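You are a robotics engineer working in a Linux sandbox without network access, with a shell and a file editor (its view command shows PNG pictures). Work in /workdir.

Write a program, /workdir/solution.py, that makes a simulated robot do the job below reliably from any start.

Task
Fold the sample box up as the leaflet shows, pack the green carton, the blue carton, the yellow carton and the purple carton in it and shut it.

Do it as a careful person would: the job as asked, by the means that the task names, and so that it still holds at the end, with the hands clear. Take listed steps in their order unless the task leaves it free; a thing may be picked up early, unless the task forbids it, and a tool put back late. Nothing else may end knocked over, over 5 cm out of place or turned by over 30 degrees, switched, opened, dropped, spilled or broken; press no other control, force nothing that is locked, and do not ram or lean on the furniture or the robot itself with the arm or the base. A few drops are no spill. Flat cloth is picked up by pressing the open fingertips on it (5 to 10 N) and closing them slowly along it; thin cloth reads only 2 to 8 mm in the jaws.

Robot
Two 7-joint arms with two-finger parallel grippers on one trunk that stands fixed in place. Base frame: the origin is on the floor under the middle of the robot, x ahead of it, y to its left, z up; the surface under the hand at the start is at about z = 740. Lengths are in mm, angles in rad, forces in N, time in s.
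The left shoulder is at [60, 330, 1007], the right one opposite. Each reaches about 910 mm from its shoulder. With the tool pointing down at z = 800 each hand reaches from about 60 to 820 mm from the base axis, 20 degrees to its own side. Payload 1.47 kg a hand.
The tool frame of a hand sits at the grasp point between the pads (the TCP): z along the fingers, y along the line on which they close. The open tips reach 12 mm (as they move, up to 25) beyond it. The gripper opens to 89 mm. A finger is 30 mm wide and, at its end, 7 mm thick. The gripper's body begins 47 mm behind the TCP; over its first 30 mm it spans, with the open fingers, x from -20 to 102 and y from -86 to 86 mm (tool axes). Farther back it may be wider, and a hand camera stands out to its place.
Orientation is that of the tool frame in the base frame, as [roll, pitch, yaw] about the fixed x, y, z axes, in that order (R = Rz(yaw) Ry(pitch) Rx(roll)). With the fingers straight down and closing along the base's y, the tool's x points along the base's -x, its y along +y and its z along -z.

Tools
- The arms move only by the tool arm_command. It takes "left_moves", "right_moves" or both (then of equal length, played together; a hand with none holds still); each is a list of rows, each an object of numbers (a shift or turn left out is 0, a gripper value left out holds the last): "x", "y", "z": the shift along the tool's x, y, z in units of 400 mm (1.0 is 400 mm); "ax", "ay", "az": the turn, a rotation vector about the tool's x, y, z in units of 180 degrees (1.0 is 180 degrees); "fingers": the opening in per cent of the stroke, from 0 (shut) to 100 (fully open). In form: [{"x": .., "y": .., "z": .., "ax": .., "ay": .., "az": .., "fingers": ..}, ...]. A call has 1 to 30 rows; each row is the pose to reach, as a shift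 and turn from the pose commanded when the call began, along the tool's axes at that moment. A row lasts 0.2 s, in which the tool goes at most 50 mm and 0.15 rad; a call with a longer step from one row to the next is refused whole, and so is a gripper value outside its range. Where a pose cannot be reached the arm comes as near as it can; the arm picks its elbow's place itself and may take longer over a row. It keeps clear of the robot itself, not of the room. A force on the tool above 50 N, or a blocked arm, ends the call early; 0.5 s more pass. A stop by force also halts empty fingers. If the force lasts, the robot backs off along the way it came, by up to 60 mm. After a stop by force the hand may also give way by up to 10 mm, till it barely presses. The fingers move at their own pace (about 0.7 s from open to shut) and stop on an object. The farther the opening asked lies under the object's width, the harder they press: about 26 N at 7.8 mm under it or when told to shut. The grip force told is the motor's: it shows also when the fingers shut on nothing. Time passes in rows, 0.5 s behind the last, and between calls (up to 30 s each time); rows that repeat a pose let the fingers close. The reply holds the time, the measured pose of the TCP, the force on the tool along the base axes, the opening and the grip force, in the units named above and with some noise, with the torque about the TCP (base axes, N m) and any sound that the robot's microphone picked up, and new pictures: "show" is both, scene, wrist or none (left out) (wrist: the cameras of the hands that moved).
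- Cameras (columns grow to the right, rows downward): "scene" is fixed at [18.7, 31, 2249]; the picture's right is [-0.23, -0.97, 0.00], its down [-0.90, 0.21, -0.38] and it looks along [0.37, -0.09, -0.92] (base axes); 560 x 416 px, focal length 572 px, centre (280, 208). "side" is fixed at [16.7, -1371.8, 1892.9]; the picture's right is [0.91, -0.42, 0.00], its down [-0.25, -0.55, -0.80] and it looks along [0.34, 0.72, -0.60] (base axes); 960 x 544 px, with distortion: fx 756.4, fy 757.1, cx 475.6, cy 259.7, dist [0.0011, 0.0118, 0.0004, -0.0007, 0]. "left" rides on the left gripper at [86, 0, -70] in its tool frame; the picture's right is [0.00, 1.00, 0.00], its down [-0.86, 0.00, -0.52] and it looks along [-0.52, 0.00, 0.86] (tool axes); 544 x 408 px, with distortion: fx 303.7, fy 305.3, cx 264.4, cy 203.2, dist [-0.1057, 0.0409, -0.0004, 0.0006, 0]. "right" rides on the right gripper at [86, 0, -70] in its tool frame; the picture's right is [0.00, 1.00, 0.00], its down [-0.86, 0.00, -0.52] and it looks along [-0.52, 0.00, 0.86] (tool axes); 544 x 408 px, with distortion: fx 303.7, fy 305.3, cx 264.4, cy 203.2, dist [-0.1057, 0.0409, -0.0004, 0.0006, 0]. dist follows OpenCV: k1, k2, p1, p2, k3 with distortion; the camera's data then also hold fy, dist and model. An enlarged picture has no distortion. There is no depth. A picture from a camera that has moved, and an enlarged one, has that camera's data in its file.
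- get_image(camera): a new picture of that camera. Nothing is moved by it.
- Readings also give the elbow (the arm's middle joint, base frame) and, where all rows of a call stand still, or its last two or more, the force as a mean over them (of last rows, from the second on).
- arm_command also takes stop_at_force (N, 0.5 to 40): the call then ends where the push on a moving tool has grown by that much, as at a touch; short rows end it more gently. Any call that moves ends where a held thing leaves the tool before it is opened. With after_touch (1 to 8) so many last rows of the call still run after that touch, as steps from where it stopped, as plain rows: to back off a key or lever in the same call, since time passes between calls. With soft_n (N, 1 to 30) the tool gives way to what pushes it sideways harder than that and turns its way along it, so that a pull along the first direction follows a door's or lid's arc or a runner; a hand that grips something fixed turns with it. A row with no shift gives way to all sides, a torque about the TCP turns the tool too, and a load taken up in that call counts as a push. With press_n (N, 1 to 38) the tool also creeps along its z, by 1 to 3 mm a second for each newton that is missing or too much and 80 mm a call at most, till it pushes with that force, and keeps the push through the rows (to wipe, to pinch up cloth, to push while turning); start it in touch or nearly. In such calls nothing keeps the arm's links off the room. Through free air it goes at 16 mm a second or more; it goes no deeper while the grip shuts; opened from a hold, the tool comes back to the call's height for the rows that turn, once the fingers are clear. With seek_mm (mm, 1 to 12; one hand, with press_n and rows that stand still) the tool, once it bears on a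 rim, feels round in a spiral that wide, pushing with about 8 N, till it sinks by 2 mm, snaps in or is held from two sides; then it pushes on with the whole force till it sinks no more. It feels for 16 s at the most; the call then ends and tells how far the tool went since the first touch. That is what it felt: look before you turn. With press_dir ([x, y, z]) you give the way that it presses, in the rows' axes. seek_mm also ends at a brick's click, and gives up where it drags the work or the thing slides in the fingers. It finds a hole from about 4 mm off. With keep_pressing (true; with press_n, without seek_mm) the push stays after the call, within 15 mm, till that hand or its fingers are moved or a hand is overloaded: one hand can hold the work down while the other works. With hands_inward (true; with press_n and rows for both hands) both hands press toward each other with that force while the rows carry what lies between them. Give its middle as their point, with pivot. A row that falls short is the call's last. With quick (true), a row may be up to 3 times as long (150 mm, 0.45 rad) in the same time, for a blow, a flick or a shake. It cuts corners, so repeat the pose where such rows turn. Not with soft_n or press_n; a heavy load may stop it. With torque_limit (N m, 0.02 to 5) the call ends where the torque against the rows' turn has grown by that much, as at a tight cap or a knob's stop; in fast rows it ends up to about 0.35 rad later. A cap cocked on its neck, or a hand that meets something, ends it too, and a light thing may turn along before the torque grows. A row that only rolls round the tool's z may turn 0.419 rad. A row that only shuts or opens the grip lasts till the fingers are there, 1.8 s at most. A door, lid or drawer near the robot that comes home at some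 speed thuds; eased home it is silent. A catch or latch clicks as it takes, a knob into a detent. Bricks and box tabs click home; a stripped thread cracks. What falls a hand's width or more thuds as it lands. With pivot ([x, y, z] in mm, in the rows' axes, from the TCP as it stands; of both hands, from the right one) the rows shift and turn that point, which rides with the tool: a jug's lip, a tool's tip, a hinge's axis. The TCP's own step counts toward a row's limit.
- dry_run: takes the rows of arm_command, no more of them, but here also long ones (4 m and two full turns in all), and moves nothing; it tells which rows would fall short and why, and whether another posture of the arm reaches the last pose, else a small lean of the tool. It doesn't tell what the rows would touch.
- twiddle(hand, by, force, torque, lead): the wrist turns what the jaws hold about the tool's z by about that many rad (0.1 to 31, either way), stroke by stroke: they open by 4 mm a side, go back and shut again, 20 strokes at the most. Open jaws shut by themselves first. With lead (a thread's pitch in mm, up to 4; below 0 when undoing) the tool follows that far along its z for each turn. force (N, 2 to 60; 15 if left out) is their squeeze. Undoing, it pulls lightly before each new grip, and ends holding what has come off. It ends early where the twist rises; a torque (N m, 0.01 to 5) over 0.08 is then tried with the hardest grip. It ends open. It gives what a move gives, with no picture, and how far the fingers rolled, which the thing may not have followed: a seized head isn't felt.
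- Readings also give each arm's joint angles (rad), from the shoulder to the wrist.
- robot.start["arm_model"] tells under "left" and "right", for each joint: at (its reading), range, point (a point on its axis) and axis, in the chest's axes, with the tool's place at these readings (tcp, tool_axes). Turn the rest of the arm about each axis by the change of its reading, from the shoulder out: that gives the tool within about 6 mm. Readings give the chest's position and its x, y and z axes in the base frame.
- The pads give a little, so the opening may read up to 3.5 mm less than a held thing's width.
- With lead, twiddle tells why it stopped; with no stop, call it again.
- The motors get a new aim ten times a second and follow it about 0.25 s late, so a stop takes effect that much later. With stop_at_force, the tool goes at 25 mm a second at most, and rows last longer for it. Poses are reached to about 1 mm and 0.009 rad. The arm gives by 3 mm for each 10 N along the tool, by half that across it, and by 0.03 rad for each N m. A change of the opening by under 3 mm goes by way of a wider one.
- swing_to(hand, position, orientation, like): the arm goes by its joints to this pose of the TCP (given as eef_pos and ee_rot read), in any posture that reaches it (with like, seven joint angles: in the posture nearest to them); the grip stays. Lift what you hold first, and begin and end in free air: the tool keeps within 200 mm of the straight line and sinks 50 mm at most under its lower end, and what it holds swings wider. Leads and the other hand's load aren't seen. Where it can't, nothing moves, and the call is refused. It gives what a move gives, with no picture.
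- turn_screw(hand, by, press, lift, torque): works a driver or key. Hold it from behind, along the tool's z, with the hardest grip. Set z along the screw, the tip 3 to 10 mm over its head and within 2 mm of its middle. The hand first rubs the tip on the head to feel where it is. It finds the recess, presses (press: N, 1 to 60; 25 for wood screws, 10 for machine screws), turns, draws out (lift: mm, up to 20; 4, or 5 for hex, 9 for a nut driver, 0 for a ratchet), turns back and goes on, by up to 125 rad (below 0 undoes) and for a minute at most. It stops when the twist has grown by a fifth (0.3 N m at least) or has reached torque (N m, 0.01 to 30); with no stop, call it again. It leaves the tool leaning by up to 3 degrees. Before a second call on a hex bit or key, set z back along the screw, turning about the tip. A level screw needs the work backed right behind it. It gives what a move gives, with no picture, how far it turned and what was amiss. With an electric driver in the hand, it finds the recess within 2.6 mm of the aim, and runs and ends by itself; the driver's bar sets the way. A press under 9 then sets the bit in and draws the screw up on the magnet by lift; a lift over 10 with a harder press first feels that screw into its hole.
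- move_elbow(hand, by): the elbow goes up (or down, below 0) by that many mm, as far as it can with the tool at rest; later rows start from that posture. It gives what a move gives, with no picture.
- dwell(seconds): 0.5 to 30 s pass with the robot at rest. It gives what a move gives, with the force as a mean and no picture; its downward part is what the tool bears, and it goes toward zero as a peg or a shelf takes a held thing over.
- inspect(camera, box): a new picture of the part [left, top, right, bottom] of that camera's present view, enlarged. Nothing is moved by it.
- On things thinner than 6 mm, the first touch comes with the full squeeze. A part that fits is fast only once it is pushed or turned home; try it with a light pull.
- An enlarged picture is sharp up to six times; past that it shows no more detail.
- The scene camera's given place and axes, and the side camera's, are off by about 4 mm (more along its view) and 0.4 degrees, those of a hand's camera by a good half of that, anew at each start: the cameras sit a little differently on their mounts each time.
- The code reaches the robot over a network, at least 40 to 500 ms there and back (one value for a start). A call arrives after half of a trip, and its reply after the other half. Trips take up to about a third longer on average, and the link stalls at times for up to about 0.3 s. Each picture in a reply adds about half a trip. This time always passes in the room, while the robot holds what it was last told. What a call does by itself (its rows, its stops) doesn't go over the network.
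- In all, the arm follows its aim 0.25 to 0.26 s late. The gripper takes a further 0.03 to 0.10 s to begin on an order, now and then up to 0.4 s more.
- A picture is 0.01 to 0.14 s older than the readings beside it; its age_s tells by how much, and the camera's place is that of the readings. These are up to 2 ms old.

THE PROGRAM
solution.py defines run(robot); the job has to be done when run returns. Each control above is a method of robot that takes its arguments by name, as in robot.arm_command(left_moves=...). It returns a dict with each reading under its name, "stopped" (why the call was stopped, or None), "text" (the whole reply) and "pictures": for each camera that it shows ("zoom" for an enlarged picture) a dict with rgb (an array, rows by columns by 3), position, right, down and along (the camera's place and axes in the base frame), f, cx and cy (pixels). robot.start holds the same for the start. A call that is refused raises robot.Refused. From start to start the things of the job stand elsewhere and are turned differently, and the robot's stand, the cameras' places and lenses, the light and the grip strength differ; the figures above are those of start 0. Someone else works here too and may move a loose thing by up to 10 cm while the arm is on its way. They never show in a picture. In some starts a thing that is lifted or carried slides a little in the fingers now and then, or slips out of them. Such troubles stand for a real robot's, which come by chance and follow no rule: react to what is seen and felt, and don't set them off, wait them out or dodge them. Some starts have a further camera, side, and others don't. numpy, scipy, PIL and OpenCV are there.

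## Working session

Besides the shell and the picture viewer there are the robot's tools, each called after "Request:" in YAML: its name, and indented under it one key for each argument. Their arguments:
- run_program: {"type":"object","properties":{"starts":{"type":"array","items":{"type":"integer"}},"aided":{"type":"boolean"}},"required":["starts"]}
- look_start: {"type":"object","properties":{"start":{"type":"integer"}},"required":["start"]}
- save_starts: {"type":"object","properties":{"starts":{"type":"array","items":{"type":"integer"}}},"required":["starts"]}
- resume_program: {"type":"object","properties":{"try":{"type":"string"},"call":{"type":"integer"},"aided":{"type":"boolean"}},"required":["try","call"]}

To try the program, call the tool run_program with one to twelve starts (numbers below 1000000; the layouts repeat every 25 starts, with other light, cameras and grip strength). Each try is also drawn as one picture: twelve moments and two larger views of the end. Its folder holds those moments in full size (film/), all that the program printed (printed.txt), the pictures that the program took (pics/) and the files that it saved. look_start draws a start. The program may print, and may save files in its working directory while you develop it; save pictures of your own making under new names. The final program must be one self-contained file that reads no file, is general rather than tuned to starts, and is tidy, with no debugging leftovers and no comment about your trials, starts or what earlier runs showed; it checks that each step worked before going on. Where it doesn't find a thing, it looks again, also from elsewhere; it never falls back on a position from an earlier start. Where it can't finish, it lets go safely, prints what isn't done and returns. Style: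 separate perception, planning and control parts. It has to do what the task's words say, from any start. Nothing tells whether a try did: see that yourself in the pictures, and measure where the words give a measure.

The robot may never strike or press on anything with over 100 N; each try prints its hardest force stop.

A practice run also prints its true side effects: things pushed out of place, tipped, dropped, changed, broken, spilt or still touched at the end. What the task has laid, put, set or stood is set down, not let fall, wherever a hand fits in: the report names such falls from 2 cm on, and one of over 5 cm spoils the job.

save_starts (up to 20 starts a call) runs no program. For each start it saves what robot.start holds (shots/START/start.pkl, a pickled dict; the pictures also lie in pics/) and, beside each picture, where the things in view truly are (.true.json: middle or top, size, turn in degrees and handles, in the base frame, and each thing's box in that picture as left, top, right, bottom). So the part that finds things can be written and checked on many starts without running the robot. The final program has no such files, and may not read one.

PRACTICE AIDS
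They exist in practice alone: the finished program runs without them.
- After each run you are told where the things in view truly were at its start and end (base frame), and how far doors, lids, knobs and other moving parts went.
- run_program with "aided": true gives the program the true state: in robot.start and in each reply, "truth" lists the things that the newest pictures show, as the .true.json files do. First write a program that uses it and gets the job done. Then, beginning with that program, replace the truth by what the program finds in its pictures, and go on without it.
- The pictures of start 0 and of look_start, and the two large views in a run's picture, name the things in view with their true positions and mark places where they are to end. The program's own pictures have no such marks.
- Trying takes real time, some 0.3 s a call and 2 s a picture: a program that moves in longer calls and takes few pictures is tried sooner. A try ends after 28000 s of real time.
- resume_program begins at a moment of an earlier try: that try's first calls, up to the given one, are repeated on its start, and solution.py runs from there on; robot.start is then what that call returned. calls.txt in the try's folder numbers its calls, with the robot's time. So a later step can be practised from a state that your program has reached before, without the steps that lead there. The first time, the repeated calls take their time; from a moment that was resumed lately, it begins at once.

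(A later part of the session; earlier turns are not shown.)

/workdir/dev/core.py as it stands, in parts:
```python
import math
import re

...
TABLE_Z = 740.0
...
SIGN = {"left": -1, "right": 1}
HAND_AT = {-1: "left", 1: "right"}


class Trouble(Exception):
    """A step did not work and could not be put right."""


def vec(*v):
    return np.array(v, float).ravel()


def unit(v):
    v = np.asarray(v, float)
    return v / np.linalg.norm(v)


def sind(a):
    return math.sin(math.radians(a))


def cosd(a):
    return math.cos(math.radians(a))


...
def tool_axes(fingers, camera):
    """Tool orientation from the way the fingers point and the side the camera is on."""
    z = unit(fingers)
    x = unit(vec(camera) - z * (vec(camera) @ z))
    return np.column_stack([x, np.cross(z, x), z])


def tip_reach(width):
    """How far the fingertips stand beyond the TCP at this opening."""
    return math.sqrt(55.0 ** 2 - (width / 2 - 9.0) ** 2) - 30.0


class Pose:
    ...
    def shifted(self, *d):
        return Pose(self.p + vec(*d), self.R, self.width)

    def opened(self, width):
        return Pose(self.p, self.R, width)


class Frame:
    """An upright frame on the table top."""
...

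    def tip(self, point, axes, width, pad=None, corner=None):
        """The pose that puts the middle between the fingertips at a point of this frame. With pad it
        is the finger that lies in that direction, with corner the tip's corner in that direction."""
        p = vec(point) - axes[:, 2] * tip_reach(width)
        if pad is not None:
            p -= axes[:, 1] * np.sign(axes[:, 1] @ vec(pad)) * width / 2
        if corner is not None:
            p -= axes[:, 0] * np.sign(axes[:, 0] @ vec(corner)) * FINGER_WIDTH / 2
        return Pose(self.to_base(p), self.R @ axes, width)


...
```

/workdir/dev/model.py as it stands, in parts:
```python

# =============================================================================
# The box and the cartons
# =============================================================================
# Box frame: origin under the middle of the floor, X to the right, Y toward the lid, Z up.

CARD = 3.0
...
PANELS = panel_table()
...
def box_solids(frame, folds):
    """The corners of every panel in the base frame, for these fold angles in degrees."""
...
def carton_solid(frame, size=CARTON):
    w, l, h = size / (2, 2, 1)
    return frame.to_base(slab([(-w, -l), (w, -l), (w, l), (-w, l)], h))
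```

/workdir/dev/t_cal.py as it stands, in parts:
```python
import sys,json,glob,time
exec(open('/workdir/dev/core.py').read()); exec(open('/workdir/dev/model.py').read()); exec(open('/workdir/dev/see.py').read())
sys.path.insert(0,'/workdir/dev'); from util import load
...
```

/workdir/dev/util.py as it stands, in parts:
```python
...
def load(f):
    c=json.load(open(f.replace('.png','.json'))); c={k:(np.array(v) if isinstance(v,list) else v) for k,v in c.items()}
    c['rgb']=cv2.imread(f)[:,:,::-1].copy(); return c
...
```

```bash
cd /workdir && cp dev/core.py dev/core_old.py && python3 - <<'E'
s=open('dev/core.py').read()
geo,ctl=s.split("\n\n# =============================================================================\n# Control\n")
geo=geo.replace('''HAND_AT = {-1: "left", 1: "right"}


class Trouble(Exception):
    """A step did not work and could not be put right."""
''','''OTHER = {"left": "right", "right": "left"}
X, Y, Z = np.eye(3)


class Trouble(Exception):
    """A step did not work and could not be put right."""


class Setback(Trouble):
    """A step was cut short and may be begun again."""
''')
geo=geo.replace('''def tip_reach(width):''','''def leaning(way, degrees, camera):
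    """Fingers down, the wrist leaning that way."""
    return tool_axes(-unit(way) * sind(degrees) - Z * cosd(degrees), camera)


def azimuth(v):
    return math.degrees(math.atan2(v[1], v[0]))


def cuboid(low, high):
    return np.array(list(itertools.product(*zip(low, high))), float)


def tip_reach(width):''')
geo=geo.replace("import math\n","import itertools\nimport math\n")
geo=geo.replace('''    def opened(self, width):''','''    def at_least(self, height):
        """The same pose, raised if need be till the fingertips are this high over the table."""
        return self.shifted(0, 0, max(0.0, TABLE_Z + height + tip_reach(0) - self.p[2]))

    def opened(self, width):''')
geo=geo.replace('''    def tip(self, point, axes''','''    def moved(self, dx, dy, turn):
        return Frame(self.x + dx, self.y + dy, self.yaw + turn)

    def tip(self, point, axes''')
open('dev/p1_geometry.py','w').write(geo)
E
cp dev/model.py dev/p2_model.py
cat > dev/p3_see.py <<'E'

# =============================================================================
# Perception
# =============================================================================
# Colours are log(R/G) and log(B/G), taken against the bench mat in the same picture.

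CARD_TINT = vec(0.19, -0.32)
CARTON_TINTS = {"green": vec(-0.25, -0.6), "blue": vec(-0.31, 0.29),
                "yellow": vec(0.13, -0.65), "purple": vec(0.33, 0.4)}


def ramp(values, low, high):
    return np.clip((values - low) / (high - low), 0, 1).astype(np.float32)


def grid(xs, ys, z=TABLE_Z):
    x, y = np.meshgrid(xs, ys, indexing="ij")
    return np.stack([x, y, np.full(x.shape, z)], -1)


def sample(image, uv):
    uv = uv.astype(np.float32)
    return cv2.remap(image, uv[..., 0], uv[..., 1], cv2.INTER_LINEAR)


class View:
    """One undistorted picture, the place of its camera, and what its pixels look like.
    The solids in hidden are parts of the robot; what they cover is left out."""

    MARGIN = 24

    def __init__(self, camera, picture, mount, hidden):
        self.camera, self.mount = camera, mount
        self.position = vec(picture["position"])
        self.axes = np.column_stack([picture[k] for k in ("right", "down", "along")])
        self.focal = vec(picture["f"], picture.get("fy", picture["f"]))
        self.centre = vec(picture["cx"], picture["cy"]) + self.MARGIN
        self.shape = tuple(n + 2 * self.MARGIN for n in picture["rgb"].shape[:2])
        logs = np.log(self._undistorted(picture) + 12)
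        colour = np.dstack([logs[..., 0] - logs[..., 1], logs[..., 2] - logs[..., 1], logs.max(2)])
        colour -= self._mat_colour(colour)
        self.tint, self.light = colour[..., :2], colour[..., 2]
        ahead = [s for s in hidden if ((s - self.position) @ self.axes[:, 2]).min() > 10]
        free = 1 - cv2.dilate(self.silhouette(ahead), np.ones((11, 11), np.uint8))
        self.clear = ramp(self.light, -1.3, -1.0) * free
        self.warmth = (self.tint @ CARD_TINT / (CARD_TINT @ CARD_TINT)).astype(np.float32) * self.clear
        aside = self.tint @ unit((CARD_TINT[1], -CARD_TINT[0]))
        plain = ramp(np.abs(aside), 0.2, 0.12) * self.clear
        self.card = ramp(self.warmth, 0.45, 0.7) * plain
        self.mat = ramp(np.abs(self.warmth), 0.32, 0.2) * plain * ramp(self.light, 0.35, 0.25)
        unlike = np.maximum(np.linalg.norm(self.tint, axis=2) - 0.06, self.light - 0.1)
        self.thing = 4 * ramp(unlike, 0, 1) * ramp(self.light, -2.0, -1.6) * free

    def _undistorted(self, picture):
        lenses = [np.array([[self.focal[0], 0, c[0]], [0, self.focal[1], c[1]], [0, 0, 1]])
                  for c in (self.centre - self.MARGIN, self.centre)]
        maps = cv2.initUndistortRectifyMap(lenses[0], vec(picture.get("dist", np.zeros(5))), None, lenses[1],
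                                           self.shape[::-1], cv2.CV_32FC1)
        return cv2.remap(picture["rgb"].astype(np.float32), *maps, cv2.INTER_LINEAR)

    def _mat_colour(self, colour):
        """The commonest cool colour on the bench in front of the robot."""
        seen = sample(colour, self.pixels(grid(np.arange(400, 700, 6), np.arange(-360, 340, 6)))).reshape(-1, 3)
        for pixels in (seen, colour[::4, ::4].reshape(-1, 3)):
            cool = pixels[(pixels[:, 2] > 4.3) & (pixels[:, 1] - pixels[:, 0] > -0.05)]
            if len(cool) > 100:
                return np.median(cool, axis=0)
        return np.zeros(3, np.float32)

    def coloured(self, name):
        """How much each pixel looks like the print on this carton."""
        tint = CARTON_TINTS[name]
        along, aside = (self.tint @ v / (tint @ tint) for v in (tint, vec(tint[1], -tint[0])))
        slack = 0.16 if name == "yellow" else 0.35
        return ramp(along, 0.55, 0.75) * ramp(np.abs(aside) / np.maximum(along, 0.1), slack + 0.1, slack) * self.clear

    def pixels(self, points, mount=None):
        """Where points of the base frame show. A mount is the camera's error: a shift and a turn."""
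        mount = self.mount if mount is None else mount
        local = ((points - self.position) @ self.axes - mount[:3]) @ Rotation.from_rotvec(mount[3:]).as_matrix()
        return self.centre + self.focal * local[..., :2] / np.maximum(local[..., 2:], 1.0)

    def silhouette(self, solids):
        mask = np.zeros(self.shape, np.uint8)
        for solid in solids:
            hull = cv2.convexHull(np.clip(self.pixels(solid), -2000, 2000).astype(np.float32))
            cv2.fillConvexPoly(mask, np.round(hull * 16).astype(np.int32), 1, shift=4)
        return mask


class Contour:
    """Points on the silhouette of some solids, each matched to an edge against the mat."""

    def __init__(self, view, solids, shown, inside, reach):
        self.view, mask, first, found = view, view.silhouette(solids), 0, []
        for solid, used in zip(solids, shown):
            uv = view.pixels(solid)
            hull = cv2.convexHull(uv.astype(np.float32), returnPoints=False).ravel() if used else []
            for i, j in zip(hull, np.roll(hull, -1)):
                way = uv[j] - uv[i]
                count = min(int(np.linalg.norm(way) / 4), 150)
                for t in (np.arange(count) + 0.5) / count if count else ():
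                    found.append((first + i, first + j, t, *unit((way[1], -way[0]))))
            first += len(solid)
        found = np.array(found + [(0, 0, 0, 0, 0)])
        self.ends, self.share, self.normal = found[:, :2].astype(int), found[:, 2:3], found[:, 3:]
        self.edge = view.pixels(self.points(np.vstack(solids)))
        outside = self.edge[:, None] + self.normal[:, None] * vec(2.5, 5)[:, None]
        self._keep(~sample(mask, outside).any(1) & (sample(view.clear, outside) > 0.5).all(1))
        self.expected = len(self.edge)
        if self.expected:
            self._match(inside, reach)

    def _keep(self, kept):
        self.ends, self.share, self.normal, self.edge = (a[kept] for a in
                                                         (self.ends, self.share, self.normal, self.edge))

    def _match(self, inside, reach):
        offsets = np.arange(-reach - 4, reach + 4.1, 0.5)
        line = self.edge[:, None] + self.normal[:, None] * offsets[:, None]
        profile, mat = sample(inside, line), sample(self.view.mat, line)
        level, mat = cv2.blur(profile, (3, 1)), cv2.blur(mat, (3, 1))
        steps = (np.minimum(level[:, :-12], 1) - level[:, 12:]) * (mat[:, 12:] > 0.6)
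        sharpness = profile[:, 4:-8] - profile[:, 8:-4]
        best = np.argmax((steps > 0.55) * (sharpness + 1 - np.abs(offsets[6:-6]) / (2 * reach + 8)), axis=1)
        rows = np.arange(len(best))
        high, low = level[rows, best], level[rows, best + 12]
        window = profile[rows[:, None], best[:, None] + np.arange(2, 11)]
        filled = np.clip((window - low[:, None]) / np.maximum(high - low, 0.1)[:, None], -0.1, 1.1)
        self.edge = self.edge + self.normal * (offsets[best + 2] - 0.25 + 0.5 * filled.sum(1))[:, None]
        self._keep(steps[rows, best] > 0.55)

    def points(self, corners):
        return corners[self.ends[:, 0]] * (1 - self.share) + corners[self.ends[:, 1]] * self.share

    def misses(self, corners, mount=None):
        """How far, in pixels, each point lies outside its edge."""
        return ((self.view.pixels(self.points(corners), mount) - self.edge) * self.normal).sum(1)


class OutlineFit:
    """Fits shape(values), a list of solids, to the pictures; spreads say how far from 0 each value
    is likely to be. mounts(values, view) may also vary the cameras. support counts the contour
    points that agree in the end, share is their part of all that should show."""

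    def __init__(self, views, insides, shape, spreads, shown=None, reaches=(14, 6, 3), mounts=None):
        self.shape, self.spreads, self.mounts = shape, spreads, mounts
        self.values = np.zeros(len(spreads))
        for reach in reaches:
            solids = shape(self.values)
            for view in views if mounts else ():
                view.mount = mounts(self.values, view)
            self.contours = [Contour(view, solids, shown or [True] * len(solids), inside, reach)
                             for view, inside in zip(views, insides)]
            result = least_squares(self._cost, self.values, x_scale=spreads, max_nfev=12,
                                   args=(max(0.6, reach / 4),))
            self.values = result.x
        self.doubt = np.sqrt(np.diag(np.linalg.inv(result.jac.T @ result.jac)))
        self.support = int((np.abs(self._misses(self.values)) < 1.5).sum())
        self.share = self.support / max(1, sum(c.expected for c in self.contours))

    def _misses(self, values):
        corners = np.vstack(self.shape(values))
        return np.concatenate([c.misses(corners, self.mounts and self.mounts(values, c.view))
                               for c in self.contours])

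    def _cost(self, values, scale):
        m = self._misses(values)
        return np.r_[np.sign(m) * scale * np.sqrt(np.log1p((m / scale) ** 2)), values / self.spreads]


class Plan:
    """A map of a part of the bench, seen from above."""

    def __init__(self, low, high, cell, z=TABLE_Z):
        self.xs, self.ys = (np.arange(a, b, cell) for a, b in zip(low, high))
        self.cell, self.points = cell, grid(self.xs, self.ys, z)

    def gather(self, views, images):
        """What the images show at each cell, as a mean over the views that see it."""
        places = [view.pixels(self.points) for view in views]
        clear = np.array([sample(view.clear, uv) for view, uv in zip(views, places)]) > 0.9
        total = (np.array([sample(image, uv) for image, uv in zip(images, places)]) * clear).sum(0)
        return (total / np.maximum(clear.sum(0), 1)).astype(np.float32)

    def cells(self, points):
        """Column and row of the cell under each point."""
        return (np.asarray(points)[..., 1::-1] - (self.ys[0], self.xs[0])) / self.cell

    def footprint(self, solids):
        mask = np.zeros(self.points.shape[:2], np.uint8)
        for solid in solids:
            cv2.fillConvexPoly(mask, cv2.convexHull(np.round(16 * self.cells(solid)).astype(np.int32)), 1, shift=4)
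        return mask

    def search(self, evidence, solids_at, yaws):
        """The frame at which the footprint of solids_at(frame) covers most evidence, and its mean."""
        half = math.ceil(np.linalg.norm(np.vstack(solids_at(Frame(0, 0, 0)))[:, :2], axis=1).max() / self.cell)
        around = Plan([-half * self.cell] * 2, [(half + 0.5) * self.cell] * 2, self.cell)
        padded = cv2.copyMakeBorder(evidence, half, half, half, half, cv2.BORDER_CONSTANT)
        best = (-np.inf, None)
        for yaw in yaws:
            stamp = around.footprint(solids_at(Frame(0, 0, yaw))).astype(np.float32)
            _, score, _, (j, i) = cv2.minMaxLoc(cv2.matchTemplate(padded, stamp / stamp.sum(), cv2.TM_CCORR))
            if score > best[0]:
                best = score, Frame(self.xs[i], self.ys[j], yaw)
        return best[::-1]


class Bench:
    """The mat, bounded by its light border; where it is bare, and where the leaflet stands."""

    def __init__(self, views, box):
        self.plan = plan = Plan((160, -700), (1000, 700), 2.0)
        looks = np.dstack([plan.gather(views, [getattr(view, k) for view in views]) for k in ("light", "warmth")])
        self.front = self._border(plan.xs, looks[:, np.abs(plan.ys) < 320], plan.xs < 520, 1)
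        across = looks[(plan.xs > self.front + 30) & (plan.xs < self.front + 380)].transpose(1, 0, 2)
        self.left = self._border(plan.ys, across, plan.ys > 200, -1)
        self.right = self._border(plan.ys, across, plan.ys < -200, 1)
        x, y = plan.points[..., 0], plan.points[..., 1]
        within = (x > self.front) & (y > self.right) & (y < self.left)
        rim = (x < self.front + 16) | (y < self.right + 16) | (y > self.left - 16)
        mat = cv2.blur(plan.gather(views, [view.mat for view in views]), (3, 3)) > 0.4
        self.bare = within & (mat | rim | (cv2.dilate(plan.footprint(box), np.ones((5, 5), np.uint8)) > 0))
        taken = (within & ~self.bare & (x > self.front + 250)).astype(np.uint8)
        taken = cv2.morphologyEx(taken, cv2.MORPH_CLOSE, np.ones((3, 3), np.uint8))
        self.tall = cv2.morphologyEx(taken, cv2.MORPH_OPEN, np.ones((25, 55), np.uint8))
        self.back = x[(self.tall > 0) & (np.abs(y) < 200)].min(initial=plan.xs[-1])

    @staticmethod
    def _border(places, looks, allowed, inward):
        light, warmth = np.median(looks, axis=1).T
        ridge = np.convolve(light, np.ones(3) / 3, "same") - np.maximum(np.roll(light, 6), np.roll(light, -6))
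        ridge[~allowed | (np.abs(np.roll(warmth, -7 * inward)) > 0.13) | (light == 0)] = 0
        if ridge.max() < 0.04:
            raise Setback("the edge of the bench was not found")
        near = (np.abs(places - places[ridge.argmax()]) < 7) * np.maximum(ridge, 0)
        return float(places @ near / near.sum()) - 6 * inward

    def is_tall(self, points):
        return bool(sample(self.tall, self.plan.cells(points)[None]).any())


class BoxSighting:
    """The box's frame and folds as fitted to some pictures. loose gives the folds that may differ,
    and by about how much; parts names the panels to go by."""

    def __init__(self, views, frame, folds, loose, parts=PANELS):
        def state(v):
            return frame.moved(*v[:3]), {**folds, **{n: folds.get(n, 0) + d for n, d in zip(loose, v[3:])}}

        self.fit = OutlineFit(views, [view.warmth for view in views], lambda v: list(box_solids(*state(v)).values()),
                              vec(15, 15, 5, *loose.values()), [n in parts for n in PANELS])
        self.frame, self.folds = state(self.fit.values)
        solids = [s for n, s in box_solids(self.frame, self.folds).items() if n in parts]
        masks = [view.silhouette(solids) > 0 for view in views]
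        card, mat = (sum(getattr(view, k)[mask].sum() for view, mask in zip(views, masks)) for k in ("card", "mat"))
        self.stray = mat / (card + mat + 1)
        self.sure = self.fit.support > 30 and self.fit.share > 0.45 and self.fit.doubt[:2].max() < 1.5


def search_box(views, folds, yaws):
    plan = Plan((200, -520), (880, 520), 4.0)
    evidence = plan.gather(views, [view.card - view.mat for view in views])
    frame, score = plan.search(evidence, lambda f: list(box_solids(f, folds).values()), yaws)
    return frame if score > 0.4 else None


def likeliest_folds(views, frame, options):
    """Of several states of the box, the one whose silhouette covers most card and least mat.
    Of states that the pictures can't tell apart, the earliest is taken."""
    solids = [box_solids(frame, folds).values() for folds in options]
    scores = np.array([sum((view.card - view.mat)[view.silhouette(s) > 0].sum() for view in views) for s in solids])
    return options[int(np.argmax(scores > scores.max() - 25))]


def calibrate_cameras(views, frame):
    """Each hand camera's mounting error, from pictures of the flat blank taken from several sides."""
    fit = OutlineFit(views, [view.warmth for view in views], lambda v: list(box_solids(frame.moved(*v[:3]), {}).values()),
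                     vec(10, 10, 3, *[2, 2, 3, 0.005, 0.005, 0.005] * 2), reaches=(10, 4, 3),
                     mounts=lambda v, view: v[3:9] if view.camera == "left" else v[9:])
    return {"left": fit.values[3:9], "right": fit.values[9:]} if fit.share > 0.6 else None


def fit_carton(views, frame):
    """The frame of a carton that lies near this one, or None if its outline isn't there."""
    fit = OutlineFit(views, [view.thing for view in views], lambda v: [carton_solid(frame.moved(*v))],
                     vec(5, 5, 8), reaches=(10, 4, 2))
    return frame.moved(*fit.values) if fit.share > 0.5 and fit.doubt[:2].max() < 1.5 else None


def find_carton(views, name, bench):
    """The frame of a carton, its Y along the long side, or None."""
    plan = Plan((bench.front - 20, bench.right - 70), (bench.front + 540, bench.left + 20), 3.0, TABLE_Z + 14)
    colours = [view.coloured(name) for view in views]
    _, amount, _, (j, i) = cv2.minMaxLoc(cv2.GaussianBlur(plan.gather(views, colours), (0, 0), 7))
    if amount < 0.04:
        return None
    near = vec(plan.xs[i], plan.ys[j])
    plan = Plan(near - 75, near + 75, 1.5, TABLE_Z + 12)
    evidence = [np.maximum(own, np.minimum(view.thing, 1) * (1 - view.card)) - view.mat - 0.5 * view.card * (1 - own)
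                - 2 * sum(view.coloured(other) for other in CARTON_TINTS if other != name)
                for view, own in zip(views, colours)]
    frame, score = plan.search(plan.gather(views, evidence), lambda f: [carton_solid(f)], range(0, 180, 4))
    return (fit_carton(views, frame) or frame) if score > 0.4 else None


def carton_shows(view, name, frame):
    """Whether this carton's print, and little card or mat, shows where the carton should be."""
    mask = view.silhouette([carton_solid(frame)[4:]]) > 0
    seen = view.clear[mask].sum() + 1
    own = view.coloured(name)
    return own[mask].sum() / seen > 0.08 and ((view.card * (1 - own))[mask].sum() + view.mat[mask].sum()) / seen < 0.5
E
python3 - <<'E'
import pickle
s=pickle.load(open('/workdir/shots/3/start.pkl','rb')); print([k for k in s]); print(s['pictures'].keys(), s['pictures']['left'].keys())
E
cat dev/util.py
```

```text
['stopped', 'text', 'time_s', 'left_eef_pos', 'left_ee_rot', 'left_force', 'left_ft_torque', 'left_width', 'left_grip_force', 'left_joint angles', 'left_elbow', 'right_eef_pos', 'right_ee_rot', 'right_force', 'right_ft_torque', 'right_width', 'right_grip_force', 'right_joint angles', 'right_elbow', 'chest position', 'chest axes', 'pictures', 'arm_model']
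dict_keys(['scene', 'right', 'left', 'side']) dict_keys(['position', 'right', 'down', 'along', 'f', 'cx', 'cy', 'fy', 'dist', 'model', 'age_s', 'rgb'])
import json,cv2,numpy as np,glob
def load(f):
    c=json.load(open(f.replace('.png','.json'))); c={k:(np.array(v) if isinstance(v,list) else v) for k,v in c.items()}
    c['rgb']=cv2.imread(f)[:,:,::-1].copy(); return c
def proj(c,P):
    d=np.asarray(P,float)-c['position']; z=d@c['along']; x=d@c['right']/z; y=d@c['down']/z
    if 'dist' in c:
        k1,k2,p1,p2,k3=c['dist']; r2=x*x+y*y; s=1+k1*r2+k2*r2**2+k3*r2**3
        x,y=x*s+2*p1*x*y+p2*(r2+2*x*x),y*s+p1*(r2+2*y*y)+2*p2*x*y
    return np.stack([c['cx']+c['f']*x,c['cy']+c.get('fy',c['f'])*y],-1)
```

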